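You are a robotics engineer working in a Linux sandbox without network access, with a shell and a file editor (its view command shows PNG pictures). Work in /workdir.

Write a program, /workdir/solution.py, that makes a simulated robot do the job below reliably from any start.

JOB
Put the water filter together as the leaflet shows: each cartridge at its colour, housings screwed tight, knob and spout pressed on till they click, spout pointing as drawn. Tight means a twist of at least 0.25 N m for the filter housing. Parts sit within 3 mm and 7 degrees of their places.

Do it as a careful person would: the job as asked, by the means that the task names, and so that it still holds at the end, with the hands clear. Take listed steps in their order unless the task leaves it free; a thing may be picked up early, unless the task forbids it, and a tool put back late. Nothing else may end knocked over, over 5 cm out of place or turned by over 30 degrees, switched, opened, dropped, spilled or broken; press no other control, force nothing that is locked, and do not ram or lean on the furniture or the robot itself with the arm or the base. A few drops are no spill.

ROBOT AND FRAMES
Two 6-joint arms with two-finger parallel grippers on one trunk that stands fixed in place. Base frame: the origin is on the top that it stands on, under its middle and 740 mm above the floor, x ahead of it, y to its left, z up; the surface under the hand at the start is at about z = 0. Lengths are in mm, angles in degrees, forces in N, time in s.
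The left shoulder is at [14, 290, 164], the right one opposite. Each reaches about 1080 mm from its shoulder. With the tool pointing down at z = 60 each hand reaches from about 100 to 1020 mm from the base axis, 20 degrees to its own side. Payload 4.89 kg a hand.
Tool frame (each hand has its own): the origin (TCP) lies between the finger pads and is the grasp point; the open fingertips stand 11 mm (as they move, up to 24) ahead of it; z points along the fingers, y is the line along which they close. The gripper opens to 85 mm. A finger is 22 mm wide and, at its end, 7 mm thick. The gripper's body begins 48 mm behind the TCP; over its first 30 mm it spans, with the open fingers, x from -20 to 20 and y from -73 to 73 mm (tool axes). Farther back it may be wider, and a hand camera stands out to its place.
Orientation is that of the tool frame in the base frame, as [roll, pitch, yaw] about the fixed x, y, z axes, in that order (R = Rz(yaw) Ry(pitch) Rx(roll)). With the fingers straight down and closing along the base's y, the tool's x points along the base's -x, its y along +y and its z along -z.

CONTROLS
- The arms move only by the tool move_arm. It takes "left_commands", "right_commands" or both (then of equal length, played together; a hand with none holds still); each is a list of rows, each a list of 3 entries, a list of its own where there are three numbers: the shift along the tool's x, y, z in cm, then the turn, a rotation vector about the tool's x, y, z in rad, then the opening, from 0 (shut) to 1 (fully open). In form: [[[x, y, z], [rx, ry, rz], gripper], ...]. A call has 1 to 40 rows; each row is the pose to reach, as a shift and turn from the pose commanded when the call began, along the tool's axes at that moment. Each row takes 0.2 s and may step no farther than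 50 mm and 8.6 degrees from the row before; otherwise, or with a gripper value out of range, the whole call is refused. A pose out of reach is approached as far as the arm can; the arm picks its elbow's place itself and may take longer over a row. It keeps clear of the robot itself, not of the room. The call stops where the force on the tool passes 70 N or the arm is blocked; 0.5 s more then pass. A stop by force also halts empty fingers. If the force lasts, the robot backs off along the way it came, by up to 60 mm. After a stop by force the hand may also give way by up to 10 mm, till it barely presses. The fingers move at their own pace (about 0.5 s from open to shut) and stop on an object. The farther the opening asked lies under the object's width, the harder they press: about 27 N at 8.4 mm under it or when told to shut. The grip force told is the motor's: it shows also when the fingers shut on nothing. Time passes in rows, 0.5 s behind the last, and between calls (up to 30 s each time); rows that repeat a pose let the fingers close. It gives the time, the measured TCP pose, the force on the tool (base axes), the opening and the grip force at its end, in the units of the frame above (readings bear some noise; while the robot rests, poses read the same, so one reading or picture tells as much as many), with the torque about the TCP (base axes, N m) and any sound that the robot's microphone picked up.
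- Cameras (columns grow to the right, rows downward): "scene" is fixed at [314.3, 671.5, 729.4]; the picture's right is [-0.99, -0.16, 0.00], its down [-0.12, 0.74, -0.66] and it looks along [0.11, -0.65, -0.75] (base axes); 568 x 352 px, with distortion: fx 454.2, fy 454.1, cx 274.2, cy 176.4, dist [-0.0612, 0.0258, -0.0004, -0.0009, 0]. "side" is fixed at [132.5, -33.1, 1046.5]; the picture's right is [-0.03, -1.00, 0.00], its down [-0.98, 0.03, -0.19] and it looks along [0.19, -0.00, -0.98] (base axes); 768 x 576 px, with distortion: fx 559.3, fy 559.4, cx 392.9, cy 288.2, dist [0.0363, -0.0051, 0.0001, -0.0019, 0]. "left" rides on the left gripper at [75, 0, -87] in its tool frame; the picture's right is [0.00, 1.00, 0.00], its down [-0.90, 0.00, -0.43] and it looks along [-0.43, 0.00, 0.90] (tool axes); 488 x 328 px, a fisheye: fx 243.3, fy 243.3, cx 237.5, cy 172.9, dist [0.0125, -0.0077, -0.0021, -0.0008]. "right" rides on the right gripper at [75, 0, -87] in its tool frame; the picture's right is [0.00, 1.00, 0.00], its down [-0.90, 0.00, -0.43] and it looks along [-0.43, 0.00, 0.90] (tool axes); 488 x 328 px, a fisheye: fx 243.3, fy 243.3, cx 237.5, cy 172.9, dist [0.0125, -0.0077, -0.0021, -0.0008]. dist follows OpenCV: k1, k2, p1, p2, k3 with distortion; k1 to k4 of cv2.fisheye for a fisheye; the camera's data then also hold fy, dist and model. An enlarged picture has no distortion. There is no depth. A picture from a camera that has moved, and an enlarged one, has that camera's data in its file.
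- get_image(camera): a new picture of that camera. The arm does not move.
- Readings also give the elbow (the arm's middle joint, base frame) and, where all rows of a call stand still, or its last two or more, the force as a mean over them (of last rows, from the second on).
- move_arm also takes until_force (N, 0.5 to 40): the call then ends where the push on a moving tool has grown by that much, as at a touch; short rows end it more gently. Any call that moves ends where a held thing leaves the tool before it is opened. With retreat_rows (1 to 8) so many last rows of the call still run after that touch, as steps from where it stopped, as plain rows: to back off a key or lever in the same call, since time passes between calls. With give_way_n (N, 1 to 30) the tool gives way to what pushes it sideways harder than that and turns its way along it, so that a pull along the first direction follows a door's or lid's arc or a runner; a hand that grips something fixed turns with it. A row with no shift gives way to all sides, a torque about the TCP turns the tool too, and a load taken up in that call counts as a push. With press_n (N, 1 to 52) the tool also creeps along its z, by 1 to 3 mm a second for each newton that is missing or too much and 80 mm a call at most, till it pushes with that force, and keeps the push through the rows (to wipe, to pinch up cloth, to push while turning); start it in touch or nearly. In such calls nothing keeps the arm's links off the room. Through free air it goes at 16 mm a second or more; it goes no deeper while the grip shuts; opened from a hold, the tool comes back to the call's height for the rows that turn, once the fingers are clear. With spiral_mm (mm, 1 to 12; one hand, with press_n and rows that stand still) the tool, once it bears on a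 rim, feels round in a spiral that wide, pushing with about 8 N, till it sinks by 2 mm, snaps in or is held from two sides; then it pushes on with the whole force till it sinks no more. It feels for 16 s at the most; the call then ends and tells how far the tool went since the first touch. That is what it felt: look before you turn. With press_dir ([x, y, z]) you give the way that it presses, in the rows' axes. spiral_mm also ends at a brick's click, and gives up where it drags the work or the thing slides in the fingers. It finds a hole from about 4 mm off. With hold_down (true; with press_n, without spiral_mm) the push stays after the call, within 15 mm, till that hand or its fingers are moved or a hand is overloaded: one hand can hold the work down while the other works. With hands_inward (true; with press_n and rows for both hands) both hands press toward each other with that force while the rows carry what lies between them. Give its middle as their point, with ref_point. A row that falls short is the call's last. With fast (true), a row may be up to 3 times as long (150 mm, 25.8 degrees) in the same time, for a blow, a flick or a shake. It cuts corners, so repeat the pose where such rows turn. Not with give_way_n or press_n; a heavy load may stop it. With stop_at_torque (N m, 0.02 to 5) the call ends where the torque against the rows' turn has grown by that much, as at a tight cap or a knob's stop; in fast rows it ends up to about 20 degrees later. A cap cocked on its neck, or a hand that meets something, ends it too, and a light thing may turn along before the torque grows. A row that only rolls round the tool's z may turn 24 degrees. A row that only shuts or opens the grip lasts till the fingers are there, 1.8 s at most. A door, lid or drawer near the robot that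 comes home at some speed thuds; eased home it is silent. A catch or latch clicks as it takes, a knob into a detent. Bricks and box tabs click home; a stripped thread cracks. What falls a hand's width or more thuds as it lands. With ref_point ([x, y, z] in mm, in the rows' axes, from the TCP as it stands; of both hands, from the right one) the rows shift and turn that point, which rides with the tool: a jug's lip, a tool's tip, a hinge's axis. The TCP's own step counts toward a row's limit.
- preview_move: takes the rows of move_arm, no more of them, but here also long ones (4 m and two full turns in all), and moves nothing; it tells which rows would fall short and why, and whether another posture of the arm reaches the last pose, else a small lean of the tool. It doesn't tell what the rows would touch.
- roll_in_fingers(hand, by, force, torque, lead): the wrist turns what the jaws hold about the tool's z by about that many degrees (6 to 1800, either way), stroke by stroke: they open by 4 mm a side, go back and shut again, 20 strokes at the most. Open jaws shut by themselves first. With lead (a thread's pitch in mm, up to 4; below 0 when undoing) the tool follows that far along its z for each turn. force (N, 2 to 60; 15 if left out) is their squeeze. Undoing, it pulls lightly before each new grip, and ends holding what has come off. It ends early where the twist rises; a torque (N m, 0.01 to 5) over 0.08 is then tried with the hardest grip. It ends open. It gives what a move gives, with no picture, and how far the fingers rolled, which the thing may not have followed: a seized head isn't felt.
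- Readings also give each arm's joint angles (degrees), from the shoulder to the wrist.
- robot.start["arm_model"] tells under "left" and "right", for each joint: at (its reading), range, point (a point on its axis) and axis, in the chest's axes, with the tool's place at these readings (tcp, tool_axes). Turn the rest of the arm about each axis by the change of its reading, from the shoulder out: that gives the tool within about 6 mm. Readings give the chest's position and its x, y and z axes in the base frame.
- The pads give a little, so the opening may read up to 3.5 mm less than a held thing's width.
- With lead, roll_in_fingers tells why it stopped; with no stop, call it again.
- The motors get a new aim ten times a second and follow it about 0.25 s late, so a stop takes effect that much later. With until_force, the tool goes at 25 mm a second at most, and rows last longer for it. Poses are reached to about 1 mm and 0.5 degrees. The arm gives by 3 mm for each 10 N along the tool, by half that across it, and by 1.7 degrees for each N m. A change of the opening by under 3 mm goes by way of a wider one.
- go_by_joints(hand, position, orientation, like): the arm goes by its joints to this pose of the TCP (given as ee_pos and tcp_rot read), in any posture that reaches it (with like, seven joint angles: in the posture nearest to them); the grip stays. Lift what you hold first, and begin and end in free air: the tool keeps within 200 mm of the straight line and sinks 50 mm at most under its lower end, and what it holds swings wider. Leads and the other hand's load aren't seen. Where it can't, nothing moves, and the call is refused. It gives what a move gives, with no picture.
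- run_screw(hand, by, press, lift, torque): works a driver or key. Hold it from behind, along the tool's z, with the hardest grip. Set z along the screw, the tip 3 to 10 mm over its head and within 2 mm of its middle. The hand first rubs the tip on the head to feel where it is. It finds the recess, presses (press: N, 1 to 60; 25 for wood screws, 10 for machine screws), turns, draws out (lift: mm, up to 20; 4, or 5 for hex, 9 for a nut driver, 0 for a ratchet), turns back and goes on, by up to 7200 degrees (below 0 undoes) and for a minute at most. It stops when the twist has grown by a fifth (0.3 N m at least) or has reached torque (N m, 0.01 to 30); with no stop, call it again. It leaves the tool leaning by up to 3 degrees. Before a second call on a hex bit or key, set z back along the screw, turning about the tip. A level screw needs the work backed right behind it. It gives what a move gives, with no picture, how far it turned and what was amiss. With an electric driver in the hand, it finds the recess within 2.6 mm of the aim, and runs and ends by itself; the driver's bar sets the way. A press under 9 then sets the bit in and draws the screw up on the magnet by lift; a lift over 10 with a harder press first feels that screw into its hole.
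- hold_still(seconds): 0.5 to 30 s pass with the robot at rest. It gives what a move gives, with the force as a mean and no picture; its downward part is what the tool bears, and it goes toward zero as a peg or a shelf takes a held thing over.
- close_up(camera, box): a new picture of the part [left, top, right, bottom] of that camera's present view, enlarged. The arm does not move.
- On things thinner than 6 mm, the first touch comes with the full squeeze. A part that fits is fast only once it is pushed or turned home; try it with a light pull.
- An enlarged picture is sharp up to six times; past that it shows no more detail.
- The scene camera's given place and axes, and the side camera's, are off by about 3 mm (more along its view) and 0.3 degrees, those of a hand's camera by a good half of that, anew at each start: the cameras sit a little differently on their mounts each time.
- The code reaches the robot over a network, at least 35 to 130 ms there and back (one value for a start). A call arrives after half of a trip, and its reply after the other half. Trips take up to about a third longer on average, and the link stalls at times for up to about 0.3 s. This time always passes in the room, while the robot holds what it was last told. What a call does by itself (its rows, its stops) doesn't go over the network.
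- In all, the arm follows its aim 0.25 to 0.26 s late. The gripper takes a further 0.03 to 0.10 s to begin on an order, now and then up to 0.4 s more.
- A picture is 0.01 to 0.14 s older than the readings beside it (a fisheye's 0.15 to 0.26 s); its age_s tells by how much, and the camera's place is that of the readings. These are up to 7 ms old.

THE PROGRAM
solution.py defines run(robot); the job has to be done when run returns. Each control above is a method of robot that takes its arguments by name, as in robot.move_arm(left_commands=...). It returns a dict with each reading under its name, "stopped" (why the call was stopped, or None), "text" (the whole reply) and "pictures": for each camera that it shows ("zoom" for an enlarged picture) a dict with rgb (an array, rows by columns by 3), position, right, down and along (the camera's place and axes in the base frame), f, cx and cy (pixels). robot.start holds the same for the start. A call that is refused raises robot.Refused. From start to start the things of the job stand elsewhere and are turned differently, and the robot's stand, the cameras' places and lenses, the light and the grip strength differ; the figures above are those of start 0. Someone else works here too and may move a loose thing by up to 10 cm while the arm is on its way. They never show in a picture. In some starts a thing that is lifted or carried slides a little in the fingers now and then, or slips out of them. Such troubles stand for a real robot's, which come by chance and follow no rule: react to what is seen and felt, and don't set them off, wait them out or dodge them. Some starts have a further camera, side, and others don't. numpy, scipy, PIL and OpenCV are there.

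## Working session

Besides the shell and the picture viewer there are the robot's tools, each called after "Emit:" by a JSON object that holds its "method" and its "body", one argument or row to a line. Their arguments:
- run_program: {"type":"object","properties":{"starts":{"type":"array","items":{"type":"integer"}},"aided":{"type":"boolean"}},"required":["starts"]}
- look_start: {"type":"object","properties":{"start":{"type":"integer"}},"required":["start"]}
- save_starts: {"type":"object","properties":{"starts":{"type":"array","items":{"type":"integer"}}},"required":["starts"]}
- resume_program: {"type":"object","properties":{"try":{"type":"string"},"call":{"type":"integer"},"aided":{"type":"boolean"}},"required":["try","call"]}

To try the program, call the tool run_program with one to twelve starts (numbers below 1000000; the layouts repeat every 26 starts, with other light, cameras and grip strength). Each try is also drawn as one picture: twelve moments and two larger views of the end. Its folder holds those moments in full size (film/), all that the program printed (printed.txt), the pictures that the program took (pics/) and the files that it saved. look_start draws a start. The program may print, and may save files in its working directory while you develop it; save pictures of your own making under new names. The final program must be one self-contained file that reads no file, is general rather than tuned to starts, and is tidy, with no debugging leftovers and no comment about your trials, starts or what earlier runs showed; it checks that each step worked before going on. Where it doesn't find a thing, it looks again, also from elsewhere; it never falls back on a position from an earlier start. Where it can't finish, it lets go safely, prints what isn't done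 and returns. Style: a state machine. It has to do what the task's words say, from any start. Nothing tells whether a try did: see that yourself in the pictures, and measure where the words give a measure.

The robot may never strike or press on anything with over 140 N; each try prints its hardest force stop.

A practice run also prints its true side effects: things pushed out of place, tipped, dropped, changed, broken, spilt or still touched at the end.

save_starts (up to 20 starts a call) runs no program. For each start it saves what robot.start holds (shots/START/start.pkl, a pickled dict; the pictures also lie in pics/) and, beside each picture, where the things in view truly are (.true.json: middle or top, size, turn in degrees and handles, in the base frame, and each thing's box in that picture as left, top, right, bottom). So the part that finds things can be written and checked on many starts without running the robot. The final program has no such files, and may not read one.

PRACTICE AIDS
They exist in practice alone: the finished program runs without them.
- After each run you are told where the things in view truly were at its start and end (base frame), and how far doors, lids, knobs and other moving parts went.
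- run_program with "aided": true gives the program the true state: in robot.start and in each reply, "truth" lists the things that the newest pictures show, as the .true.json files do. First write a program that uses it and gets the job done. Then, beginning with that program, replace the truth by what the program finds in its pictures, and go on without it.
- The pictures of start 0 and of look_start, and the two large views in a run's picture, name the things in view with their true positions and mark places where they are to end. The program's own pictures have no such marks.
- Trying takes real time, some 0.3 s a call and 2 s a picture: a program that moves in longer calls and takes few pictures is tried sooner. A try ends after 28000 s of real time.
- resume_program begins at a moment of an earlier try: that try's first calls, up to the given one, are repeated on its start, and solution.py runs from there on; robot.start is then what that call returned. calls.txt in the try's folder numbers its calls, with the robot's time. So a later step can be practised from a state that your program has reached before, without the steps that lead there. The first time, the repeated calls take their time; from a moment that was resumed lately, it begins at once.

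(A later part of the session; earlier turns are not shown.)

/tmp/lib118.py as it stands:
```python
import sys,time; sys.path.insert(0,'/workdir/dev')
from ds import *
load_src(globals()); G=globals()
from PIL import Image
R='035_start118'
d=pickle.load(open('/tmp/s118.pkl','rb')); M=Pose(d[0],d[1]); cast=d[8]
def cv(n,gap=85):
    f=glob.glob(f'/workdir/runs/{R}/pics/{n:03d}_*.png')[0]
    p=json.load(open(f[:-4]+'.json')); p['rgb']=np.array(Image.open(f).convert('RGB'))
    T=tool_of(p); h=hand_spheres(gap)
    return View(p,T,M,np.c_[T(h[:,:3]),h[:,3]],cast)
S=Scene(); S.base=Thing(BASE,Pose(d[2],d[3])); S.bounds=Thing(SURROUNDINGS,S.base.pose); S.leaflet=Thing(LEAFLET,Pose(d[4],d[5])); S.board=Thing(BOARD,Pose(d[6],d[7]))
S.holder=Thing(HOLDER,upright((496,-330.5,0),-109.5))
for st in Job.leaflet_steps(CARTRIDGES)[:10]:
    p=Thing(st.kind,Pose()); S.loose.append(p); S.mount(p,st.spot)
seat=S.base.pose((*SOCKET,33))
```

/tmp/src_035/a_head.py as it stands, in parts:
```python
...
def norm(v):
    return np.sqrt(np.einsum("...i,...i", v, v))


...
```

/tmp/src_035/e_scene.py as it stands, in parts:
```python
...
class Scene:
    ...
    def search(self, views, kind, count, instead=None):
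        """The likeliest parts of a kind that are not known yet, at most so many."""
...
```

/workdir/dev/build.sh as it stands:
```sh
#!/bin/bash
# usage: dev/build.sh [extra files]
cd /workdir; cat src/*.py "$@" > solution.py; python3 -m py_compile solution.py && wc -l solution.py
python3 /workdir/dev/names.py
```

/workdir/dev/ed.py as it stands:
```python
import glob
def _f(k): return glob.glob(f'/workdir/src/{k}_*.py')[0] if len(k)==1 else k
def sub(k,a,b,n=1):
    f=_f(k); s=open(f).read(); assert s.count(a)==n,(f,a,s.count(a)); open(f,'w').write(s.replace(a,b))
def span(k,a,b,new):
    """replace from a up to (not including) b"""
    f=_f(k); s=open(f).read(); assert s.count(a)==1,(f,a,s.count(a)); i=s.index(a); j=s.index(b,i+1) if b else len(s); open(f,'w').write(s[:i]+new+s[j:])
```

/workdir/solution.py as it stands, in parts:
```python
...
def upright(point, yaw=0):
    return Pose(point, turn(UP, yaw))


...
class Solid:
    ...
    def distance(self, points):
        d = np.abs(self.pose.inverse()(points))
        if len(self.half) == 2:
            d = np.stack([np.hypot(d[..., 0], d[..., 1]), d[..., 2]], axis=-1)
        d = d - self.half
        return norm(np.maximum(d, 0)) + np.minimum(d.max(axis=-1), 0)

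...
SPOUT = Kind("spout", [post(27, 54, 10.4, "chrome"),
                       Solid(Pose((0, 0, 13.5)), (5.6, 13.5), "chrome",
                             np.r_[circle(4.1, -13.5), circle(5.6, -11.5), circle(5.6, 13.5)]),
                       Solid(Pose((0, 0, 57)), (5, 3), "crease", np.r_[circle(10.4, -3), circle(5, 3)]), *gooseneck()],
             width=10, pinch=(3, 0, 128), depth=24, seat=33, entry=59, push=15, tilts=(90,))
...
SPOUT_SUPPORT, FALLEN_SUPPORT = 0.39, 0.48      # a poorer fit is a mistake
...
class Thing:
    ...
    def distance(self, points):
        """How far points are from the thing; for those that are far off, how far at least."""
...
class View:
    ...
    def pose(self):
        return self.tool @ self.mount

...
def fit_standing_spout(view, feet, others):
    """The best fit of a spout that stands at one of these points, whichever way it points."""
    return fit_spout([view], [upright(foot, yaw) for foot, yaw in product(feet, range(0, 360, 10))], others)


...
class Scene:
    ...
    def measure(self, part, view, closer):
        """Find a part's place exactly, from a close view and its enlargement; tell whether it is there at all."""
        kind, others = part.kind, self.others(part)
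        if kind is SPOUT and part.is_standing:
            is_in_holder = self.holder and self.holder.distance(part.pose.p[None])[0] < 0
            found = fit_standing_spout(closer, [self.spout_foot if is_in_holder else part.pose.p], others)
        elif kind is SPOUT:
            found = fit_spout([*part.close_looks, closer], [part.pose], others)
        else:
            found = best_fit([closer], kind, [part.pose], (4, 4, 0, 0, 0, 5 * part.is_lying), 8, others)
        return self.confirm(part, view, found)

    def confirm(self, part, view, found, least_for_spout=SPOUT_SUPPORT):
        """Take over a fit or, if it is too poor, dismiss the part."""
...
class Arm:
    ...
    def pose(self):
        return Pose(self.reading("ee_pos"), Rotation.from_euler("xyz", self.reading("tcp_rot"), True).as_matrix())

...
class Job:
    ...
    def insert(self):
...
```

```bash
cd /workdir && dev/build.sh && for s in 118 112 116; do echo == $s; grep -E "^(TRACE|AIM|INSPECT|!!!|CHECK)|fit v[0-9]+ spout|grasp " runs/036_start$s/log.txt | cut -c1-170 | head -32; done
```

```text
2247 solution.py
unused globals []
unused methods []
unknown attrs set()
== 118
TRACE [10 spout sb0] t=57 real=97 #38
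     fit v15 spout sup 0.06 ev 0 at [ 429.  -107.8   41.2] moved [0.4 0.3 8.2] turned 178.5 err [-99.8 249.8  20.7] tilt 1.1/1 yaw -179 (1)
     fit v16 spout sup 0.48 ev 0 at [259.5 104.9   4.6] moved [-14.4   7.2  -5.8] turned 14.7 err [-249.4  380.2  -81.3] tilt 80.4/1 yaw -168 (5)
     fit v18 spout sup 0.50 ev 0 at [ 497.5 -329.1   20. ] moved [-3.7  1.2 -0. ] turned 84.2 err [ 0.3  0.4 -0.8] tilt 1.5/1 yaw -84 (1)
     grasp right SEAT slant 2 cost 41 [ 497.9 -335.5  148.4]
AIM [10 spout sb0] t=79 real=131 #51
     fit v19 spout holder sup 0.67 ev 47 at [ 497.5 -332.3    0. ] moved [-3.7 -2.1  0. ] turned 1.1 err [-0.5 -2.3  0. ] tilt 0.0/0  (1)
     fit v20 spout sup 0.37 ev 0 at [ 499.4 -333.6   20. ] moved [ 1.9 -1.2 -0. ] turned 85.1 err [ 1.  -2.8 -0.3] tilt 0.8/1 yaw -85 (1)
!!! aim Setback the spout is not where it was seen
TRACE [10 spout sb1] t=95 real=155 #65
     fit v24 spout sup 0.14 ev 0 at [ 430.5 -106.3   33. ] moved [ 1.   1.4 -0. ] turned 28.5 err [-45.5 265.9  13. ] tilt 0.2/1 yaw 29 (1)
     fit v25 spout sup 0.49 ev 0 at [273.3 107.6   8.5] moved [-0.5  6.9 -1.9] turned 8.4 err [-248.4  384.4  -82.7] tilt 82.3/1 yaw -176 (5)
     fit v27 spout sup 0.52 ev 0 at [ 497.9 -329.9   19.8] moved [-0.3  0.8 -0.2] turned 85.2 err [ 0.1  0.8 -0.5] tilt 0.7/1 yaw -85 (1)
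     grasp right SEAT slant 1 cost 67 [ 497.9 -334.4  148.3]
AIM [10 spout sb1] t=112 real=182 #76
     fit v28 spout holder sup 0.60 ev 41 at [ 497.2 -332.3    0. ] moved [-1.  -1.6  0. ] turned 0.4 err [-0.8 -2.3  0. ] tilt 0.0/0  (1)
     fit v29 spout sup 0.41 ev 0 at [ 498.7 -332.6   18.4] moved [ 1.5 -0.3 -1.6] turned 85.4 err [ 0.8 -1.7 -1.8] tilt 0.5/1 yaw -85 (1)
     fit v31 spout HELD sup 0.82 ev 143 at [ 430.4 -105.4   73.8] moved [ 2.1 -0.   0.7] turned 0.5 err [ 0.3  0.3 -2.5] tilt 0.5/1  (1)
CHECK [10 spout sb1] t=130 real=214 #92
     fit v33 spout sup 0.12 ev 0 at [ 430.5 -106.6   36.6] moved [1.4 1.5 3.6] turned 55.9 err [-25.4 106.3 108.5] tilt 1.2/93 yaw 56 (1)
!!! check Setback the spout is not to be seen on its seat
TRACE [10 spout sb2] t=146 real=239 #106
     fit v37 spout sup 0.33 ev 0 at [ 429.9 -106.6   41.3] moved [0.6 1.5 8.3] turned 50.0 err [-20.   63.3 113.2] tilt 2.2/93 yaw -50 (1)
     fit v38 spout sup 0.64 ev 0 at [ 479.5 -105.2   14.1] moved [-32.5   5.8   3.7] turned 19.2 err [ 0.8 -1.2  0.6] tilt 93.4/93 yaw -167 (5)
INSPECT [10 spout sb2] t=153 real=254 #111
     fit v42 spout sup 0.65 ev 0 at [ 479.6 -103.8    8.6] moved [-3.9 -2.4 -1.8] turned 5.0 err [ 0.2  0.2 -2.6] tilt 89.9/93 yaw -168 (5)
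TRACE [10 spout sb2.5] t=212 real=336 #136
     fit v46 spout sup 0.15 ev 0 at [ 428.  -109.5   46.1] moved [-1.  -1.9 13.1] turned 61.7 err [-17.1  99.5 118.1] tilt 1.0/93 yaw 62 (1)
     fit v47 spout sup 0.80 ev 0 at [ 489.9 -106.4   24.9] moved [ 30.1 -11.1  14.5] turned 16.9 err [-1.  -0.1  4.2] tilt 98.5/93 yaw 175 (5)
INSPECT [10 spout sb2.5] t=217 real=352 #141
     fit v51 spout sup 0.54 ev 0 at [ 494.4 -106.8   13.6] moved [-2.9 -2.1  3.2] turned 5.7 err [ 4.2 -1.5 -1.2] tilt 94.9/93 yaw 176 (5)
     grasp right SEAT slant 20 cost 172 [ 487.6 -214.    26.5]
== 112
TRACE [10 spout sb0] t=55 real=98 #38
     fit v15 spout sup 0.05 ev 0 at [430.3  -9.8  61.1] moved [ 1.  -1.6 28.1] turned 172.3 err [-170.4  188.7   41.2] tilt 1.3/1 yaw -172 (1)
     fit v16 spout sup 0.49 ev 0 at [248.9  66.    0.9] moved [-15.4 -12.3  -9.5] turned 35.0 err [-316.   353.9  -86.4] tilt 71.2/1 yaw 147 (5)
     fit v18 spout sup 0.50 ev 0 at [ 567.5 -177.6   18.6] moved [-0.4 -0.1 -1.4] turned 68.6 err [ 2.1  1.  -1.2] tilt 1.0/1 yaw -69 (1)
     grasp left SEAT slant 1 cost 36 [ 566.3 -180.   147.2]
AIM [10 spout sb0] t=70 real=124 #49
     fit v19 spout holder sup 0.68 ev 55 at [ 566.4 -176.9    0. ] moved [-1.5  0.7  0. ] turned 0.3 err [1.4 0.1 0. ] tilt 0.0/0  (1)
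!!! aim Setback the spout is not where it was seen
TRACE [10 spout sb1] t=81 real=143 #61
     fit v24 spout sup 0.14 ev 0 at [429.8  -8.5  49.3] moved [ 0.4 -1.  16.3] turned 64.5 err [-134.2  220.9   29.4] tilt 1.4/1 yaw 65 (1)
     fit v25 spout sup 0.45 ev 0 at [271.2 158.2   2.4] moved [-12.9   7.9  -8. ] turned 24.1 err [-336.8  286.6  -77.5] tilt 72.2/1 yaw 177 (5)
     fit v27 spout sup 0.45 ev 0 at [ 568.5 -176.    19.1] moved [ 1.3  1.5 -0.9] turned 73.5 err [ 2.2 -0.2 -1.5] tilt 1.3/1 yaw -73 (1)
     grasp right SEAT slant 1 cost 62 [ 569.2 -181.8  147.6]
AIM [10 spout sb1] t=98 real=173 #72
     fit v28 spout holder sup 0.67 ev 46 at [ 564.9 -178.6    0. ] moved [-2.4 -1.2  0. ] turned 0.1 err [-0.1 -1.6  0. ] tilt 0.0/0  (1)
!!! aim Setback the spout is not where it was seen
TRACE [10 spout sb2] t=113 real=197 #86
     fit v33 spout sup 0.06 ev 0 at [430.5  -6.9  33.2] moved [0.6 0.1 0.2] turned 85.8 err [-144.1  171.2   13.7] tilt 2.1/1 yaw -86 (1)
     fit v34 spout sup 0.50 ev 0 at [281.8 169.5  11.5] moved [-7.8 17.5  1.1] turned 10.1 err [-339.2  302.1  -86.2] tilt 85.8/1 yaw 166 (5)
     fit v36 spout sup 0.38 ev 0 at [ 568.2 -178.3   19.1] moved [ 1.3 -0.7 -0.9] turned 72.4 err [ 1.8 -1.4 -1.1] tilt 0.8/1 yaw -72 (1)
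     fit v37 spout sup 0.51 ev 0 at [ 611.9 -204.1   56.4] moved [-10.6   3.6  46. ] turned 43.7 err [ 83.9 -69.9 -63. ] tilt 114.1/1 yaw -115 (5)
     fit v39 spout sup 0.33 ev 0 at [ 564.6 -313.7    4.5] moved [ 1.   3.4 -5.9] turned 20.0 err [ 10.  -29.4 -74.1] tilt 79.7/1 yaw 2 (5)
     fit v41 spout sup 0.44 ev 0 at [456.5 121.2   1.9] moved [32.2  8.  -8.5] turned 37.7 err [-124.4  240.8  -87.2] tilt 71.1/1 yaw -157 (5)
     fit v43 spout sup 0.55 ev 0 at [263.6  33.1  31.5] moved [15.9 -8.  21.1] turned 49.8 err [-286.4  319.2  -66.9] tilt 102.0/1 yaw 9 (5)
INSPECT [10 spout sb2] t=148 real=269 #108
     fit v47 spout sup 0.35 ev 0 at [281.  162.4  11.4] moved [4.2 6.2 1. ] turned 10.6 err [-341.2  295.8  -89.3] tilt 86.5/1 yaw 165 (5)
!!! inspect Setback the spout is not where it seemed to be
TRACE [10 spout sb3] t=185 real=322 #129
     fit v51 spout sup 0.16 ev 0 at [429.9  -8.4  53.2] moved [-0.1 -0.5 20.2] turned 83.3 err [-139.6  169.5   33.6] tilt 1.2/1 yaw -83 (1)
     fit v52 spout sup 0.45 ev 0 at [461.1 111.9  11. ] moved [  0.1 -10.5   0.6] turned 39.4 err [-132.2  234.1  -73.8] tilt 90.9/1 yaw -178 (5)
     fit v54 spout sup 0.62 ev 0 at [ 565.5 -177.4   19.3] moved [-2.   0.1 -0.7] turned 71.7 err [ 0.6 -0.6 -1.2] tilt 0.9/1 yaw -72 (1)
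     grasp right SEAT slant 14 cost 61 [ 567.2 -181.9  147.8]
== 116
     grasp left SEAT slant 0 cost 19 [189.6  -3.7  30. ]
AIM [9 knob sb0] t=128 real=204 #71
     grasp left SEAT slant 0 cost 18 [171.2  37.3  30. ]
AIM [9 knob sb0.25] t=131 real=209 #74
!!! click Setback the knob does not click
CHECK [9 knob sb1.25] t=161 real=262 #98
TRACE [10 spout sb0] t=161 real=264 #99
     fit v26 spout sup 0.05 ev 0 at [ 428.3 -107.3   31.8] moved [-0.8  0.8 -1.2] turned 31.1 err [-163.7  181.8   11.8] tilt 0.6/1 yaw -31 (1)
     fit v27 spout sup 0.47 ev 0 at [ 532.2 -198.8   54.5] moved [14.   1.1 44.1] turned 22.6 err [-22.2  52.1 -75.4] tilt 112.3/1 yaw -110 (5)
     fit v29 spout sup 0.39 ev 0 at [ 602.6 -280.4   19.8] moved [-1.9 -1.3 -0.2] turned 65.9 err [-0.6  0.7  0.4] tilt 1.7/1 yaw -66 (1)
     fit v30 spout sup 0.39 ev 0 at [ 481.8 -148.8   43. ] moved [-18.2  37.6  32.6] turned 135.9 err [-131.6  240.3  -66.7] tilt 108.8/1 yaw 29 (5)
     fit v32 spout sup 0.15 ev 0 at [ 611.1 -148.7   14. ] moved [ 0.6 15.6  3.6] turned 81.7 err [ 80.2 140.1 -84.8] tilt 93.9/1 yaw -81 (5)
     fit v34 spout sup 0.35 ev 0 at [465.6  47.2  13. ] moved [ 2.4 -0.2  2.6] turned 29.9 err [-127.4  269.2  -77.1] tilt 91.9/1 yaw -2 (5)
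     fit v36 spout sup 0.46 ev 0 at [290.3  48.2  15.9] moved [ 2.3 -3.8  5.5] turned 10.3 err [-352.5  433.   -88.1] tilt 94.5/1 yaw 180 (5)
     fit v38 spout sup 0.30 ev 0 at [479.    0.9   3. ] moved [  4.9 -14.2  -7.4] turned 26.9 err [-174.2  229.1  -87.3] tilt 75.4/1 yaw 176 (5)
     fit v40 spout sup 0.36 ev 0 at [ 521.8 -512.5    7.1] moved [-2.   0.5 -3.3] turned 48.6 err [-169.1 -184.2  -62.8] tilt 82.2/1 yaw 77 (5)
     fit v42 spout sup 0.39 ev 0 at [ 779.6 -405.8   17.2] moved [-10.2 -28.8   6.8] turned 46.4 err [143.3 -20.6 -67.3] tilt 92.3/1 yaw 179 (5)
INSPECT [10 spout sb0] t=233 real=398 #137
     fit v46 spout sup 0.40 ev 0 at [287.   46.4   7.6] moved [ 0.5 -2.6 -2.8] turned 1.5 err [-354.2  431.8  -94.7] tilt 90.5/1 yaw 179 (5)
!!! inspect Setback the spout is not where it seemed to be
TRACE [10 spout sb1] t=271 real=453 #157
     fit v50 spout sup 0.17 ev 0 at [ 429.  -106.3   37.5] moved [-0.6  1.4  4.5] turned 34.9 err [-164.4  213.9   17.6] tilt 0.7/1 yaw 35 (1)
     fit v51 spout sup 0.48 ev 0 at [293.7 147.1  40.8] moved [ 0.3 22.3 30.4] turned 36.6 err [-343.1  370.7  -79.4] tilt 92.0/1 yaw 179 (5)
     fit v53 spout sup 0.51 ev 0 at [ 606.4 -278.1   19.4] moved [ 1.6 -0.  -0.6] turned 62.9 err [ 2.8 -0.1 -0.9] tilt 1.3/1 yaw -63 (1)
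     grasp right SEAT slant 1 cost 32 [ 606.  -283.1  147.9]
AIM [10 spout sb1] t=287 real=482 #168
     fit v54 spout holder sup 0.58 ev 41 at [ 602.7 -277.2    0. ] moved [-2.2  0.9  0. ] turned 1.7 err [0.7 0.8 0. ] tilt 0.0/0  (1)
     fit v55 spout sup 0.55 ev 0 at [ 602.7 -278.    18.7] moved [ 0.1 -0.9 -1.3] turned 63.0 err [ 0.1  1.  -1.4] tilt 0.3/1 yaw -63 (1)
     fit v57 spout HELD sup 0.82 ev 141 at [ 429.5 -108.4   75.2] moved [-0.4 -0.1  0.7] turned 0.2 err [-0.8  0.5 -2. ] tilt 0.4/1  (1)
!!! click Setback the spout does not click
     fit v59 spout HELD sup 0.82 ev 138 at [ 429.1 -107.8   73.5] moved [ 0.1  0.  -0.1] turned 0.1 err [ 0.  -0.  -1.7] tilt 0.5/1  (1)
CHECK [10 spout sb2] t=320 real=546 #194
```

```bash
cd /workdir && cat > /tmp/st3.py <<'E'
import glob,re,numpy as np
good={};bad={}
for f in sorted(glob.glob('runs/02[4-9]_*/log.txt')+glob.glob('runs/03[0-6]_*/log.txt')):
    st=''
    for l in open(f):
        if l[0].isupper(): st=l.split()[0]
        m=re.search(r'fit v\d+ spout sup ([\d.]+) .* at \[([^\]]*)\].*err \[([^\]]*)\] tilt ([\d.]+)/',l)
        if not m: continue
        sup=float(m[1]); z=float(m[2].split()[2]); e=np.linalg.norm([float(x) for x in m[3].split()]); up=float(m[4])<8
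        key=(st,'lying' if not up else 'holder' if z<26 else 'socket')
        (good if e<8 else bad).setdefault(key,[]).append(sup)
for k in sorted(set(good)|set(bad)):
    if k[1]=='lying' and k[0]!='AIM': continue
    print(k,'good n=%d low'%len(good.get(k,[])),sorted(good.get(k,[]))[:7],'| bad n=%d high'%len(bad.get(k,[])),sorted(bad.get(k,[]))[::-1][:8])
E
python3 /tmp/st3.py; grep -n "SPOUT_SUPPORT" src/*.py | cut -c1-150
```

```text
('AIM', 'holder') good n=67 low [0.37, 0.4, 0.4, 0.41, 0.42, 0.45, 0.46] | bad n=2 high [0.32, 0.28]
('AIM', 'lying') good n=45 low [0.3, 0.37, 0.44, 0.45, 0.52, 0.52, 0.52] | bad n=21 high [0.62, 0.58, 0.54, 0.51, 0.5, 0.49, 0.48, 0.45]
('AIM', 'socket') good n=24 low [0.45, 0.51, 0.53, 0.54, 0.54, 0.56, 0.57] | bad n=12 high [0.31, 0.25, 0.24, 0.24, 0.23, 0.21, 0.2, 0.18]
('CHECK', 'socket') good n=44 low [0.49, 0.53, 0.53, 0.55, 0.55, 0.56, 0.56] | bad n=1 high [0.12]
('INSPECT', 'holder') good n=1 low [0.61] | bad n=0 high []
('SURVEY', 'holder') good n=395 low [0.3, 0.31, 0.31, 0.31, 0.32, 0.32, 0.32] | bad n=0 high []
('TRACE', 'holder') good n=16 low [0.38, 0.39, 0.42, 0.42, 0.45, 0.45, 0.46] | bad n=37 high [0.23, 0.22, 0.17, 0.15, 0.14, 0.13, 0.13, 0.12]
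('TRACE', 'socket') good n=23 low [0.32, 0.43, 0.45, 0.46, 0.46, 0.46, 0.47] | bad n=83 high [0.46, 0.46, 0.45, 0.43, 0.43, 0.43, 0.41, 0.41]
src/c_parts.py:114:SPOUT_SUPPORT, FALLEN_SUPPORT = 0.39, 0.48      # a poorer fit is a mistake
src/e_scene.py:191:    def confirm(self, part, view, found, least_for_spout=SPOUT_SUPPORT):
src/h_job.py:156:        if best.support < (SPOUT_SUPPORT if kind is SPOUT else 0.25) or not self.is_on_seat(part):
src/h_job.py:171:        if found.support > SPOUT_SUPPORT:
src/h_job.py:174:        return found.support > SPOUT_SUPPORT
src/h_job.py:303:        scene, best = self.scene, (SPOUT_SUPPORT, None)
```

```bash
cd /workdir && python3 - <<'E'
import sys; sys.path.insert(0,'/workdir/dev')
from ed import *
sub('c','''SPOUT_SUPPORT, FALLEN_SUPPORT = 0.39, 0.48      # a poorer fit is a mistake
''','''SPOUT_SUPPORT, IN_HOLDER_SUPPORT, FALLEN_SUPPORT = 0.39, 0.3, 0.48      # a poorer fit is a mistake
''')
sub('h','''        if found.support > SPOUT_SUPPORT:
''','''        if found.support > IN_HOLDER_SUPPORT:
''')
sub('h','''        return found.support > SPOUT_SUPPORT
''','''        return found.support > IN_HOLDER_SUPPORT
''')
sub('e','''        if kind is SPOUT and part.is_standing:
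            is_in_holder = self.holder and self.holder.distance(part.pose.p[None])[0] < 0
            found = fit_standing_spout(closer, [self.spout_foot if is_in_holder else part.pose.p], others)
        elif kind is SPOUT:
''','''        if kind is SPOUT and part.is_standing:
            if self.holder and self.holder.distance(part.pose.p[None])[0] < 0:
                found = fit_standing_spout(closer, [self.spout_foot], others)
                return self.confirm(part, view, found, IN_HOLDER_SUPPORT)
            found = fit_standing_spout(closer, [part.pose.p], others)
        elif kind is SPOUT:
''')
E
dev/build.sh; diff /tmp/solution_035.py solution.py; awk 'length>120' solution.py | wc -l; grep -c -E "truth|pickle|_setup|_log" solution.py; cat > /tmp/r118f.py <<'E'
exec(open('/tmp/lib118.py').read())
p=Thing(SPOUT,upright(S.spout_foot,-85)); S.loose=[p]; print(S.measure(p,cv(314,27.7),cv(315,27.7)),p.pose.p)
p=Thing(SPOUT,upright(seat,-90)); S.loose=[p]; print(S.measure(p,cv(369,27.7),cv(370,27.7)))
p=Thing(SPOUT,upright(S.spout_foot,-85)); S.loose=[p]; print(S.measure(p,cv(391),cv(392)))
E
python3 /tmp/r118f.py
```

```text
2249 solution.py
unused globals []
unused methods []
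unknown attrs set()
426c426
< SPOUT_SUPPORT, FALLEN_SUPPORT = 0.39, 0.48      # a poorer fit is a mistake
---
> SPOUT_SUPPORT, IN_HOLDER_SUPPORT, FALLEN_SUPPORT = 0.39, 0.3, 0.48      # a poorer fit is a mistake
922c922,924
<     return not any(thing.distance(part.skin).min() < -6 or norm(thing.middle - middle) < thing.kind.width / 2
---
>     overlaps = {(SPOUT, LEAFLET): 30}   # the gooseneck can reach in under the leaflet's open side
>     return not any(thing.distance(part.skin).min() < -overlaps.get((part.kind, thing.kind), 6)
>                    or norm(thing.middle - middle) < thing.kind.width / 2
1152,1153c1154,1157
<             is_in_holder = self.holder and self.holder.distance(part.pose.p[None])[0] < 0
<             found = fit_standing_spout(closer, [self.spout_foot if is_in_holder else part.pose.p], others)
---
>             if self.holder and self.holder.distance(part.pose.p[None])[0] < 0:
>                 found = fit_standing_spout(closer, [self.spout_foot], others)
>                 return self.confirm(part, view, found, IN_HOLDER_SUPPORT)
>             found = fit_standing_spout(closer, [part.pose.p], others)
1593c1597,1598
<                 cost += 25 * (hold.R[0, 0] > 0.5)   # the gooseneck would hide the plug from the camera
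---
>                 if hold.R[0, 0] > 0.5:  # the gooseneck would hide the plug from the camera
>                     cost += 100 if norm(part.pose.p - seat.p) < 25 else np.inf
1846c1851
<         if found.support > SPOUT_SUPPORT:
---
>         if found.support > IN_HOLDER_SUPPORT:
1849c1854
<         return found.support > SPOUT_SUPPORT
---
>         return found.support > IN_HOLDER_SUPPORT
2188c2193
<         """Press the knob or the spout home."""
---
>         """Press the knob or the spout home. Without a click it may be beside its seat, so it is not let go."""
2191a2197,2198
>         if not self.has_clicked:
>             raise Setback(f"the {self.step.kind.name} does not click")
0
0
True [ 496.26 -330.4    19.9 ]
False
False
```

Emit:
{"method": "run_program", "body": {
  "starts": [124,125,126,127,128,129,130,131,132,133,134,144],
  "aided": false
}}

```text
start 124: the program ran to its end; ended at 611 s after 260 calls; force stops 0; side effects: none; picture: runs/037_start124/film.png
truly, at the start (base frame, mm): filter seal middle [282.0, 294.0, 20.0], turned 78.0 degrees; sediment cartridge middle [327.0, 555.0, 45.0], turned -16.0 degrees; filter seal middle [266.0, 221.0, 20.0], turned 78.0 degrees; carbon cartridge middle [432.0, 431.0, 45.0], turned -87.0 degrees; filter seal middle [250.0, 147.0, 20.0], turned 78.0 degrees; mineral cartridge middle [314.0, 439.0, 45.0], turned -115.0 degrees; filter housing middle [306.0, -63.0, 59.0], turned 134.0 degrees; filter housing middle [298.0, -187.0, 59.0], turned 27.0 degrees; filter housing middle [444.0, -93.0, 59.0], turned 60.0 degrees; filter spout middle [601.0, -131.0, 101.0], turned -79.0 degrees; filter tap knob middle [293.0, 67.0, 12.0], turned -5.0 degrees; spout holder middle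 [595.0, -103.0, 23.0], turned -104.0 degrees; water filter base middle [413.0, 180.0, 32.0], turned -90.0 degrees; water filter leaflet middle [669.0, 200.0, 133.0], turned -90.0 degrees; tall plate hoop middle [506.0, -430.0, 64.0], turned -90.0 degrees; seal board middle [266.0, 221.0, 9.0], turned -102.0 degrees
truly, at the end (base frame, mm): filter seal middle [404.0, 130.0, 33.0], turned 17.0 degrees; sediment cartridge middle [404.0, 299.0, 92.0], turned -33.0 degrees; filter seal middle [404.0, 214.0, 33.0], turned 151.0 degrees; carbon cartridge middle [404.0, 213.0, 92.0], turned -86.0 degrees; filter seal middle [404.0, 299.0, 33.0], turned 152.0 degrees; mineral cartridge middle [405.0, 129.0, 92.0], turned -115.0 degrees; filter housing middle [404.0, 299.0, 93.0], turned 127.0 degrees; filter housing middle [404.0, 214.0, 93.0], turned 47.0 degrees; filter housing middle [404.0, 129.0, 93.0], turned 18.0 degrees; filter spout middle [428.0, 13.0, 114.0], turned -91.0 degrees; filter tap knob middle [376.0, 41.0, 47.0], turned 24.0 degrees
The water filter is assembled.

start 125: the program ran to its end; ended at 632 s after 282 calls; force stops 0; side effects: none; picture: runs/037_start125/film.png
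truly, at the start (base frame, mm): filter seal middle [180.0, 241.0, 20.0], turned 81.0 degrees; sediment cartridge middle [232.0, 433.0, 45.0], turned 13.0 degrees; filter seal middle [169.0, 167.0, 20.0], turned 81.0 degrees; carbon cartridge middle [431.0, 393.0, 45.0], turned 137.0 degrees; filter seal middle [157.0, 92.0, 20.0], turned 81.0 degrees; mineral cartridge middle [369.0, 311.0, 45.0], turned -32.0 degrees; filter housing middle [111.0, -162.0, 59.0], turned 49.0 degrees; filter housing middle [304.0, -267.0, 59.0], turned 78.0 degrees; filter housing middle [315.0, -161.0, 59.0], turned 77.0 degrees; filter spout middle [477.0, -215.0, 101.0], turned -68.0 degrees; filter tap knob middle [78.0, 59.0, 12.0], turned -43.0 degrees; water filter leaflet middle [537.0, 103.0, 133.0], turned -85.0 degrees; spout holder middle [466.0, -188.0, 23.0], turned -93.0 degrees; water filter base middle [313.0, 80.0, 32.0], turned -90.0 degrees
truly, at the end (base frame, mm): filter seal middle [305.0, 28.0, 33.0], turned 8.0 degrees; sediment cartridge middle [303.0, 197.0, 92.0], turned -34.0 degrees; filter seal middle [303.0, 112.0, 33.0], turned 156.0 degrees; carbon cartridge middle [304.0, 113.0, 92.0], turned 145.0 degrees; filter seal middle [303.0, 198.0, 33.0], turned 22.0 degrees; mineral cartridge middle [305.0, 28.0, 92.0], turned -33.0 degrees; filter housing middle [303.0, 197.0, 93.0], turned 42.0 degrees; filter housing middle [304.0, 112.0, 93.0], turned 174.0 degrees; filter housing middle [304.0, 28.0, 93.0], turned 69.0 degrees; filter spout middle [329.0, -88.0, 114.0], turned -89.0 degrees; filter tap knob middle [277.0, -61.0, 47.0], turned 92.0 degrees
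The water filter is assembled.

start 126: the program ran to its end; ended at 697 s after 333 calls; force stops 0; side effects: none; picture: runs/037_start126/film.png
truly, at the start (base frame, mm): filter seal middle [273.0, 250.0, 20.0], turned 67.0 degrees; sediment cartridge middle [570.0, 481.0, 45.0], turned 176.0 degrees; filter seal middle [244.0, 182.0, 20.0], turned 67.0 degrees; carbon cartridge middle [433.0, 436.0, 45.0], turned 121.0 degrees; filter seal middle [214.0, 113.0, 20.0], turned 67.0 degrees; mineral cartridge middle [318.0, 402.0, 45.0], turned -136.0 degrees; filter housing middle [314.0, -124.0, 59.0], turned -27.0 degrees; filter housing middle [236.0, -243.0, 59.0], turned 30.0 degrees; filter housing middle [281.0, -40.0, 59.0], turned 90.0 degrees; filter spout middle [454.0, -217.0, 101.0], turned -59.0 degrees; filter tap knob middle [320.0, 28.0, 12.0], turned -94.0 degrees; spout holder middle [439.0, -192.0, 23.0], turned -84.0 degrees; water filter leaflet middle [662.0, 141.0, 133.0], turned -93.0 degrees; tall plate hoop middle [506.0, -480.0, 64.0], turned -90.0 degrees; tall plate hoop middle [464.0, -480.0, 64.0], turned -90.0 degrees; water filter base middle [413.0, 130.0, 32.0], turned -90.0 degrees
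truly, at the end (base frame, mm): filter seal middle [403.0, 80.0, 33.0], turned 13.0 degrees; sediment cartridge middle [403.0, 249.0, 92.0], turned 175.0 degrees; filter seal middle [403.0, 164.0, 33.0], turned 22.0 degrees; carbon cartridge middle [404.0, 164.0, 92.0], turned 123.0 degrees; filter seal middle [403.0, 249.0, 33.0], turned 22.0 degrees; mineral cartridge middle [404.0, 79.0, 92.0], turned 70.0 degrees; filter housing middle [403.0, 164.0, 93.0], turned 95.0 degrees; filter housing middle [403.0, 79.0, 93.0], turned 52.0 degrees; filter housing middle [403.0, 249.0, 93.0], turned 110.0 degrees; filter spout middle [427.0, -36.0, 114.0], turned -90.0 degrees; filter tap knob middle [375.0, -9.0, 47.0], turned -64.0 degrees
carry: the green cartridge slipped out of the fingers
The water filter is assembled.

start 127: the program ran to its end; ended at 756 s after 345 calls; force stops 0; side effects: none; picture: runs/037_start127/film.png
truly, at the start (base frame, mm): filter seal middle [238.0, 219.0, 20.0], turned 71.0 degrees; sediment cartridge middle [282.0, 321.0, 45.0], turned -89.0 degrees; filter seal middle [213.0, 148.0, 20.0], turned 71.0 degrees; carbon cartridge middle [457.0, 325.0, 45.0], turned 60.0 degrees; filter seal middle [189.0, 77.0, 20.0], turned 71.0 degrees; mineral cartridge middle [370.0, 313.0, 45.0], turned -87.0 degrees; filter housing middle [240.0, -159.0, 59.0], turned -158.0 degrees; filter housing middle [236.0, -293.0, 59.0], turned -16.0 degrees; filter housing middle [374.0, -154.0, 59.0], turned -90.0 degrees; filter spout middle [549.0, -250.0, 101.0], turned -70.0 degrees; filter tap knob middle [136.0, -30.0, 12.0], turned -100.0 degrees; water filter leaflet middle [616.0, 101.0, 133.0], turned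 -89.0 degrees; spout holder middle [540.0, -223.0, 23.0], turned -95.0 degrees; water filter base middle [363.0, 80.0, 32.0], turned -90.0 degrees; seal board middle [213.0, 148.0, 9.0], turned -109.0 degrees
truly, at the end (base frame, mm): filter seal middle [352.0, 28.0, 33.0], turned 11.0 degrees; sediment cartridge middle [355.0, 198.0, 92.0], turned -103.0 degrees; filter seal middle [353.0, 113.0, 33.0], turned 160.0 degrees; carbon cartridge middle [354.0, 114.0, 92.0], turned 58.0 degrees; filter seal middle [354.0, 198.0, 33.0], turned 10.0 degrees; mineral cartridge middle [352.0, 29.0, 92.0], turned -79.0 degrees; filter housing middle [355.0, 198.0, 93.0], turned -166.0 degrees; filter housing middle [352.0, 28.0, 93.0], turned -148.0 degrees; filter housing middle [354.0, 113.0, 93.0], turned -128.0 degrees; filter spout middle [374.0, -88.0, 114.0], turned -93.0 degrees; filter tap knob middle [323.0, -60.0, 47.0], turned 154.0 degrees
insert: the housing slipped out of the fingers
The water filter is assembled.

start 128: the program ran to its end; ended at 4 s after 2 calls; force stops 0; side effects: none; picture: runs/037_start128/film.png
truly, at the start (base frame, mm): filter seal middle [225.0, 344.0, 20.0], turned 81.0 degrees; sediment cartridge middle [404.0, 465.0, 45.0], turned -134.0 degrees; filter seal middle [213.0, 270.0, 20.0], turned 81.0 degrees; carbon cartridge middle [397.0, 398.0, 45.0], turned 154.0 degrees; filter seal middle [201.0, 196.0, 20.0], turned 81.0 degrees; mineral cartridge middle [209.0, 428.0, 45.0], turned 4.0 degrees; filter housing middle [119.0, -81.0, 59.0], turned 109.0 degrees; filter housing middle [365.0, -147.0, 59.0], turned 96.0 degrees; filter housing middle [297.0, -46.0, 59.0], turned 85.0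 degrees; filter spout middle [528.0, -114.0, 101.0], turned -67.0 degrees; filter tap knob middle [208.0, 116.0, 12.0], turned -151.0 degrees; water filter base middle [363.0, 180.0, 32.0], turned -90.0 degrees; juicer pusher middle [135.0, 875.0, 33.0], turned 90.0 degrees; spout holder middle [516.0, -87.0, 23.0], turned -92.0 degrees; water filter leaflet middle [608.0, 231.0, 133.0], turned -91.0 degrees; juicer auger middle [200.0, 945.0, 33.0], turned 107.0 degrees
truly, at the end (base frame, mm): filter seal middle [225.0, 344.0, 20.0], turned 81.0 degrees; sediment cartridge middle [404.0, 465.0, 45.0], turned -134.0 degrees; filter seal middle [213.0, 270.0, 20.0], turned 81.0 degrees; carbon cartridge middle [397.0, 398.0, 45.0], turned 154.0 degrees; filter seal middle [201.0, 196.0, 20.0], turned 81.0 degrees; mineral cartridge middle [209.0, 428.0, 45.0], turned 4.0 degrees; filter housing middle [119.0, -81.0, 59.0], turned 109.0 degrees; filter housing middle [365.0, -147.0, 59.0], turned 96.0 degrees; filter housing middle [297.0, -46.0, 59.0], turned 85.0 degrees; filter spout middle [528.0, -114.0, 101.0], turned -67.0 degrees; filter tap knob middle [208.0, 116.0, 12.0], turned -151.0 degrees; juicer pusher middle [135.0, 875.0, 33.0], turned 90.0 degrees; juicer auger middle [200.0, 945.0, 33.0], turned 107.0 degrees; juicer sieve middle [335.0, 915.0, 32.0], turned 90.0 degrees
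survey: the left arm finds no way to its resting place
survey: the left arm finds no way to its resting place
survey: the left arm finds no way to its resting place
survey: the left arm finds no way to its resting place
survey: the left arm finds no way to its resting place
survey: the left arm finds no way to its resting place
survey: the left arm finds no way to its resting place
survey: the left arm finds no way to its resting place
survey: the left arm finds no way to its resting place
survey: the left arm finds no way to its resting place
survey: the left arm finds no way to its resting place
survey: the left arm finds no way to its resting place
survey: the left arm finds no way to its resting place
finish: the left arm finds no way to its resting place
Not done: the seal at (-120, 0) on the base.
Not done: the seal at (-35, 0) on the base.
Not done: the seal at (50, 0) on the base.
Not done: the yellow cartridge at (-120, 0) on the base.
Not done: the black cartridge at (-35, 0) on the base.
Not done: the green cartridge at (50, 0) on the base.
Not done: the housing at (-120, 0) on the base.
Not done: the housing at (-35, 0) on the base.
Not done: the housing at (50, 0) on the base.
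Not done: the knob at (138, -28) on the base.
Not done: the spout at (138, 24) on the base.

start 129: the program ran to its end; ended at 679 s after 288 calls; force stops 0; side effects: none; picture: runs/037_start129/film.png
truly, at the start (base frame, mm): filter seal middle [129.0, 298.0, 20.0], turned 96.0 degrees; sediment cartridge middle [322.0, 464.0, 45.0], turned 167.0 degrees; filter seal middle [137.0, 223.0, 20.0], turned 96.0 degrees; carbon cartridge middle [413.0, 238.0, 45.0], turned 115.0 degrees; filter seal middle [145.0, 149.0, 20.0], turned 96.0 degrees; mineral cartridge middle [219.0, 398.0, 45.0], turned 64.0 degrees; filter housing middle [4.0, 92.0, 59.0], turned -10.0 degrees; filter housing middle [178.0, -138.0, 59.0], turned -60.0 degrees; filter housing middle [199.0, -3.0, 59.0], turned 118.0 degrees; filter spout middle [286.0, -213.0, 101.0], turned -86.0 degrees; filter tap knob middle [127.0, 0.0, 12.0], turned 102.0 degrees; water filter leaflet middle [559.0, 190.0, 133.0], turned -91.0 degrees; water filter base middle [313.0, 180.0, 32.0], turned -90.0 degrees; spout holder middle [284.0, -184.0, 23.0], turned -111.0 degrees
truly, at the end (base frame, mm): filter seal middle [301.0, 126.0, 33.0], turned 1.0 degrees; sediment cartridge middle [306.0, 296.0, 92.0], turned 165.0 degrees; filter seal middle [303.0, 212.0, 33.0], turned 19.0 degrees; carbon cartridge middle [304.0, 211.0, 92.0], turned 114.0 degrees; filter seal middle [307.0, 297.0, 33.0], turned 19.0 degrees; mineral cartridge middle [302.0, 126.0, 92.0], turned 17.0 degrees; filter housing middle [301.0, 126.0, 93.0], turned 99.0 degrees; filter housing middle [307.0, 296.0, 93.0], turned -74.0 degrees; filter housing middle [304.0, 211.0, 93.0], turned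 83.0 degrees; filter spout middle [321.0, 10.0, 114.0], turned -93.0 degrees; filter tap knob middle [270.0, 39.0, 47.0], turned -80.0 degrees
The water filter is assembled.

start 130: the program ran to its end; ended at 698 s after 291 calls; force stops 0; side effects: none; picture: runs/037_start130/film.png
truly, at the start (base frame, mm): filter seal middle [230.0, 135.0, 20.0], turned 110.0 degrees; sediment cartridge middle [355.0, 342.0, 45.0], turned 109.0 degrees; filter seal middle [256.0, 64.0, 20.0], turned 110.0 degrees; carbon cartridge middle [513.0, 153.0, 45.0], turned 80.0 degrees; filter seal middle [281.0, -6.0, 20.0], turned 110.0 degrees; mineral cartridge middle [368.0, 238.0, 45.0], turned -97.0 degrees; filter housing middle [257.0, -235.0, 59.0], turned 13.0 degrees; filter housing middle [266.0, -335.0, 59.0], turned -7.0 degrees; filter housing middle [368.0, -203.0, 59.0], turned -31.0 degrees; filter spout middle [448.0, -347.0, 101.0], turned -60.0 degrees; filter tap knob middle [292.0, -147.0, 12.0], turned -73.0 degrees; water filter leaflet middle [661.0, 56.0, 133.0], turned -91.0 degrees; water filter base middle [413.0, 30.0, 32.0], turned -90.0 degrees; tall plate hoop middle [506.0, -580.0, 64.0], turned -90.0 degrees; spout holder middle [433.0, -322.0, 23.0], turned -85.0 degrees; tall plate hoop middle [464.0, -580.0, 64.0], turned -90.0 degrees
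truly, at the end (base frame, mm): filter seal middle [402.0, 150.0, 33.0], turned 155.0 degrees; sediment cartridge middle [402.0, 151.0, 92.0], turned 96.0 degrees; filter seal middle [402.0, 66.0, 33.0], turned 155.0 degrees; carbon cartridge middle [403.0, 66.0, 92.0], turned 79.0 degrees; filter seal middle [403.0, -20.0, 33.0], turned 155.0 degrees; mineral cartridge middle [404.0, -19.0, 92.0], turned -82.0 degrees; filter housing middle [403.0, 66.0, 93.0], turned 34.0 degrees; filter housing middle [403.0, -19.0, 93.0], turned -60.0 degrees; filter housing middle [402.0, 151.0, 93.0], turned -44.0 degrees; filter spout middle [429.0, -135.0, 114.0], turned -88.0 degrees; filter tap knob middle [376.0, -108.0, 47.0], turned -43.0 degrees
The water filter is assembled.

start 131: the program ran to its end; ended at 913 s after 437 calls; force stops 0; side effects: none; picture: runs/037_start131/film.png
truly, at the start (base frame, mm): filter seal middle [275.0, 183.0, 20.0], turned 70.0 degrees; sediment cartridge middle [459.0, 297.0, 45.0], turned -115.0 degrees; filter seal middle [250.0, 113.0, 20.0], turned 70.0 degrees; carbon cartridge middle [364.0, 296.0, 45.0], turned -101.0 degrees; filter seal middle [225.0, 42.0, 20.0], turned 70.0 degrees; mineral cartridge middle [426.0, 366.0, 45.0], turned -71.0 degrees; filter housing middle [204.0, -219.0, 59.0], turned 5.0 degrees; filter housing middle [326.0, -338.0, 59.0], turned 22.0 degrees; filter housing middle [290.0, -165.0, 59.0], turned -64.0 degrees; filter spout middle [495.0, -338.0, 101.0], turned -71.0 degrees; filter tap knob middle [166.0, -60.0, 12.0], turned -107.0 degrees; spout holder middle [486.0, -310.0, 23.0], turned -96.0 degrees; water filter leaflet middle [631.0, 15.0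, 133.0], turned -83.0 degrees; tall plate hoop middle [506.0, -580.0, 64.0], turned -90.0 degrees; water filter base middle [413.0, 30.0, 32.0], turned -90.0 degrees; tall plate hoop middle [464.0, -580.0, 64.0], turned -90.0 degrees
truly, at the end (base frame, mm): filter seal middle [403.0, -21.0, 33.0], turned 9.0 degrees; sediment cartridge middle [404.0, 150.0, 92.0], turned -117.0 degrees; filter seal middle [404.0, 150.0, 33.0], turned 26.0 degrees; carbon cartridge middle [403.0, 64.0, 92.0], turned -102.0 degrees; filter seal middle [402.0, 64.0, 33.0], turned 160.0 degrees; mineral cartridge middle [403.0, -21.0, 92.0], turned -169.0 degrees; filter housing middle [403.0, -21.0, 93.0], turned 8.0 degrees; filter housing middle [403.0, 64.0, 93.0], turned 119.0 degrees; filter housing middle [404.0, 149.0, 93.0], turned -78.0 degrees; filter spout middle [426.0, -137.0, 114.0], turned -89.0 degrees; filter tap knob middle [374.0, -109.0, 47.0], turned -108.0 degrees
carry: the green cartridge slipped out of the fingers
The water filter is assembled.

start 132: the program ran to its end; ended at 624 s after 267 calls; force stops 0; side effects: none; picture: runs/037_start132/film.png
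truly, at the start (base frame, mm): filter seal middle [272.0, 210.0, 20.0], turned 61.0 degrees; sediment cartridge middle [435.0, 365.0, 45.0], turned -126.0 degrees; filter seal middle [235.0, 144.0, 20.0], turned 61.0 degrees; carbon cartridge middle [584.0, 423.0, 45.0], turned -154.0 degrees; filter seal middle [198.0, 79.0, 20.0], turned 61.0 degrees; mineral cartridge middle [293.0, 376.0, 45.0], turned 126.0 degrees; filter housing middle [247.0, -111.0, 59.0], turned 94.0 degrees; filter housing middle [367.0, -249.0, 59.0], turned 120.0 degrees; filter housing middle [375.0, -149.0, 59.0], turned 125.0 degrees; filter spout middle [549.0, -219.0, 101.0], turned -39.0 degrees; filter tap knob middle [306.0, -11.0, 12.0], turned 164.0 degrees; water filter leaflet middle [638.0, 146.0, 133.0], turned -90.0 degrees; spout holder middle [526.0, -201.0, 23.0], turned -64.0 degrees; water filter base middle [413.0, 130.0, 32.0], turned -90.0 degrees; tall plate hoop middle [506.0, -480.0, 64.0], turned -90.0 degrees
truly, at the end (base frame, mm): filter seal middle [401.0, 79.0, 33.0], turned 33.0 degrees; sediment cartridge middle [402.0, 249.0, 92.0], turned -140.0 degrees; filter seal middle [401.0, 164.0, 33.0], turned 150.0 degrees; carbon cartridge middle [402.0, 164.0, 92.0], turned -139.0 degrees; filter seal middle [401.0, 249.0, 33.0], turned 32.0 degrees; mineral cartridge middle [402.0, 79.0, 92.0], turned 126.0 degrees; filter housing middle [401.0, 249.0, 93.0], turned 134.0 degrees; filter housing middle [401.0, 164.0, 93.0], turned 142.0 degrees; filter housing middle [402.0, 79.0, 93.0], turned 118.0 degrees; filter spout middle [427.0, -36.0, 114.0], turned -88.0 degrees; filter tap knob middle [374.0, -9.0, 47.0], turned 150.0 degrees
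The water filter is assembled.

start 133: the program ran to its end; ended at 672 s after 293 calls; force stops 0; side effects: none; picture: runs/037_start133/film.png
truly, at the start (base frame, mm): filter seal middle [209.0, 189.0, 20.0], turned 81.0 degrees; sediment cartridge middle [476.0, 439.0, 45.0], turned 20.0 degrees; filter seal middle [196.0, 115.0, 20.0], turned 81.0 degrees; carbon cartridge middle [463.0, 318.0, 45.0], turned -68.0 degrees; filter seal middle [184.0, 41.0, 20.0], turned 81.0 degrees; mineral cartridge middle [344.0, 313.0, 45.0], turned -95.0 degrees; filter housing middle [217.0, -166.0, 59.0], turned 51.0 degrees; filter housing middle [271.0, -305.0, 59.0], turned 21.0 degrees; filter housing middle [323.0, -177.0, 59.0], turned 79.0 degrees; filter spout middle [475.0, -278.0, 101.0], turned -71.0 degrees; filter tap knob middle [116.0, -45.0, 12.0], turned 155.0 degrees; water filter leaflet middle [619.0, 100.0, 133.0], turned -90.0 degrees; spout holder middle [466.0, -251.0, 23.0], turned -96.0 degrees; water filter base middle [363.0, 80.0, 32.0], turned -90.0 degrees; tall plate hoop middle [456.0, -530.0, 64.0], turned -90.0 degrees; tall plate hoop middle [414.0, -530.0, 64.0], turned -90.0 degrees
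truly, at the end (base frame, mm): filter seal middle [354.0, 28.0, 33.0], turned 20.0 degrees; sediment cartridge middle [355.0, 198.0, 92.0], turned 18.0 degrees; filter seal middle [355.0, 198.0, 33.0], turned 20.0 degrees; carbon cartridge middle [354.0, 113.0, 92.0], turned -68.0 degrees; filter seal middle [354.0, 113.0, 33.0], turned 155.0 degrees; mineral cartridge middle [353.0, 29.0, 92.0], turned -110.0 degrees; filter housing middle [355.0, 198.0, 93.0], turned 37.0 degrees; filter housing middle [353.0, 28.0, 93.0], turned -17.0 degrees; filter housing middle [354.0, 113.0, 93.0], turned 99.0 degrees; filter spout middle [376.0, -88.0, 114.0], turned -91.0 degrees; filter tap knob middle [324.0, -60.0, 47.0], turned 64.0 degrees
check: the base is not where it was
The water filter is assembled.

start 134: the program ran to its end; ended at 626 s after 275 calls; force stops 0; side effects: none; picture: runs/037_start134/film.png
truly, at the start (base frame, mm): filter seal middle [275.0, 312.0, 20.0], turned 90.0 degrees; sediment cartridge middle [450.0, 488.0, 45.0], turned 30.0 degrees; filter seal middle [275.0, 237.0, 20.0], turned 90.0 degrees; carbon cartridge middle [506.0, 386.0, 45.0], turned 169.0 degrees; filter seal middle [275.0, 162.0, 20.0], turned 90.0 degrees; mineral cartridge middle [440.0, 398.0, 45.0], turned 166.0 degrees; filter housing middle [203.0, -86.0, 59.0], turned -62.0 degrees; filter housing middle [296.0, -131.0, 59.0], turned 110.0 degrees; filter housing middle [383.0, -73.0, 59.0], turned -173.0 degrees; filter spout middle [581.0, -111.0, 101.0], turned -87.0 degrees; filter tap knob middle [265.0, 10.0, 12.0], turned 170.0 degrees; spout holder middle [580.0, -82.0, 23.0], turned -112.0 degrees; water filter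 leaflet middle [663.0, 230.0, 133.0], turned -90.0 degrees; water filter base middle [413.0, 180.0, 32.0], turned -90.0 degrees; seal board middle [275.0, 237.0, 9.0], turned -90.0 degrees; tall plate hoop middle [506.0, -430.0, 64.0], turned -90.0 degrees
truly, at the end (base frame, mm): filter seal middle [404.0, 129.0, 33.0], turned 0.0 degrees; sediment cartridge middle [404.0, 299.0, 92.0], turned 33.0 degrees; filter seal middle [403.0, 215.0, 33.0], turned 146.0 degrees; carbon cartridge middle [403.0, 215.0, 92.0], turned 169.0 degrees; filter seal middle [403.0, 300.0, 33.0], turned 165.0 degrees; mineral cartridge middle [403.0, 129.0, 92.0], turned 167.0 degrees; filter housing middle [403.0, 299.0, 93.0], turned -7.0 degrees; filter housing middle [403.0, 129.0, 93.0], turned 72.0 degrees; filter housing middle [403.0, 214.0, 93.0], turned -153.0 degrees; filter spout middle [428.0, 14.0, 114.0], turned -89.0 degrees; filter tap knob middle [375.0, 41.0, 47.0], turned -130.0 degrees
The water filter is assembled.

start 144: the program ran to its end; ended at 691 s after 295 calls; force stops 0; side effects: none; picture: runs/037_start144/film.png
truly, at the start (base frame, mm): filter seal middle [242.0, 127.0, 20.0], turned 92.0 degrees; sediment cartridge middle [492.0, 342.0, 45.0], turned 171.0 degrees; filter seal middle [244.0, 52.0, 20.0], turned 92.0 degrees; carbon cartridge middle [403.0, 271.0, 45.0], turned -77.0 degrees; filter seal middle [247.0, -23.0, 20.0], turned 92.0 degrees; mineral cartridge middle [247.0, 257.0, 45.0], turned 83.0 degrees; filter housing middle [175.0, -221.0, 59.0], turned -73.0 degrees; filter housing middle [293.0, -305.0, 59.0], turned 178.0 degrees; filter housing middle [325.0, -217.0, 59.0], turned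 110.0 degrees; filter spout middle [500.0, -359.0, 101.0], turned -85.0 degrees; filter tap knob middle [114.0, -23.0, 12.0], turned 123.0 degrees; water filter leaflet middle [629.0, 5.0, 133.0], turned -98.0 degrees; spout holder middle [498.0, -330.0, 23.0], turned -110.0 degrees; water filter base middle [413.0, 30.0, 32.0], turned -90.0 degrees; tall plate hoop middle [464.0, -580.0, 64.0], turned -90.0 degrees; tall plate hoop middle [506.0, -580.0, 64.0], turned -90.0 degrees
truly, at the end (base frame, mm): filter seal middle [403.0, 149.0, 33.0], turned 16.0 degrees; sediment cartridge middle [404.0, 150.0, 92.0], turned 170.0 degrees; filter seal middle [402.0, 64.0, 33.0], turned 166.0 degrees; carbon cartridge middle [403.0, 65.0, 92.0], turned -79.0 degrees; filter seal middle [402.0, -20.0, 33.0], turned 165.0 degrees; mineral cartridge middle [402.0, -20.0, 92.0], turned 79.0 degrees; filter housing middle [402.0, -20.0, 93.0], turned -113.0 degrees; filter housing middle [403.0, 65.0, 93.0], turned 138.0 degrees; filter housing middle [404.0, 150.0, 93.0], turned 102.0 degrees; filter spout middle [424.0, -136.0, 114.0], turned -92.0 degrees; filter tap knob middle [373.0, -108.0, 47.0], turned 17.0 degrees
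The water filter is assembled.
```

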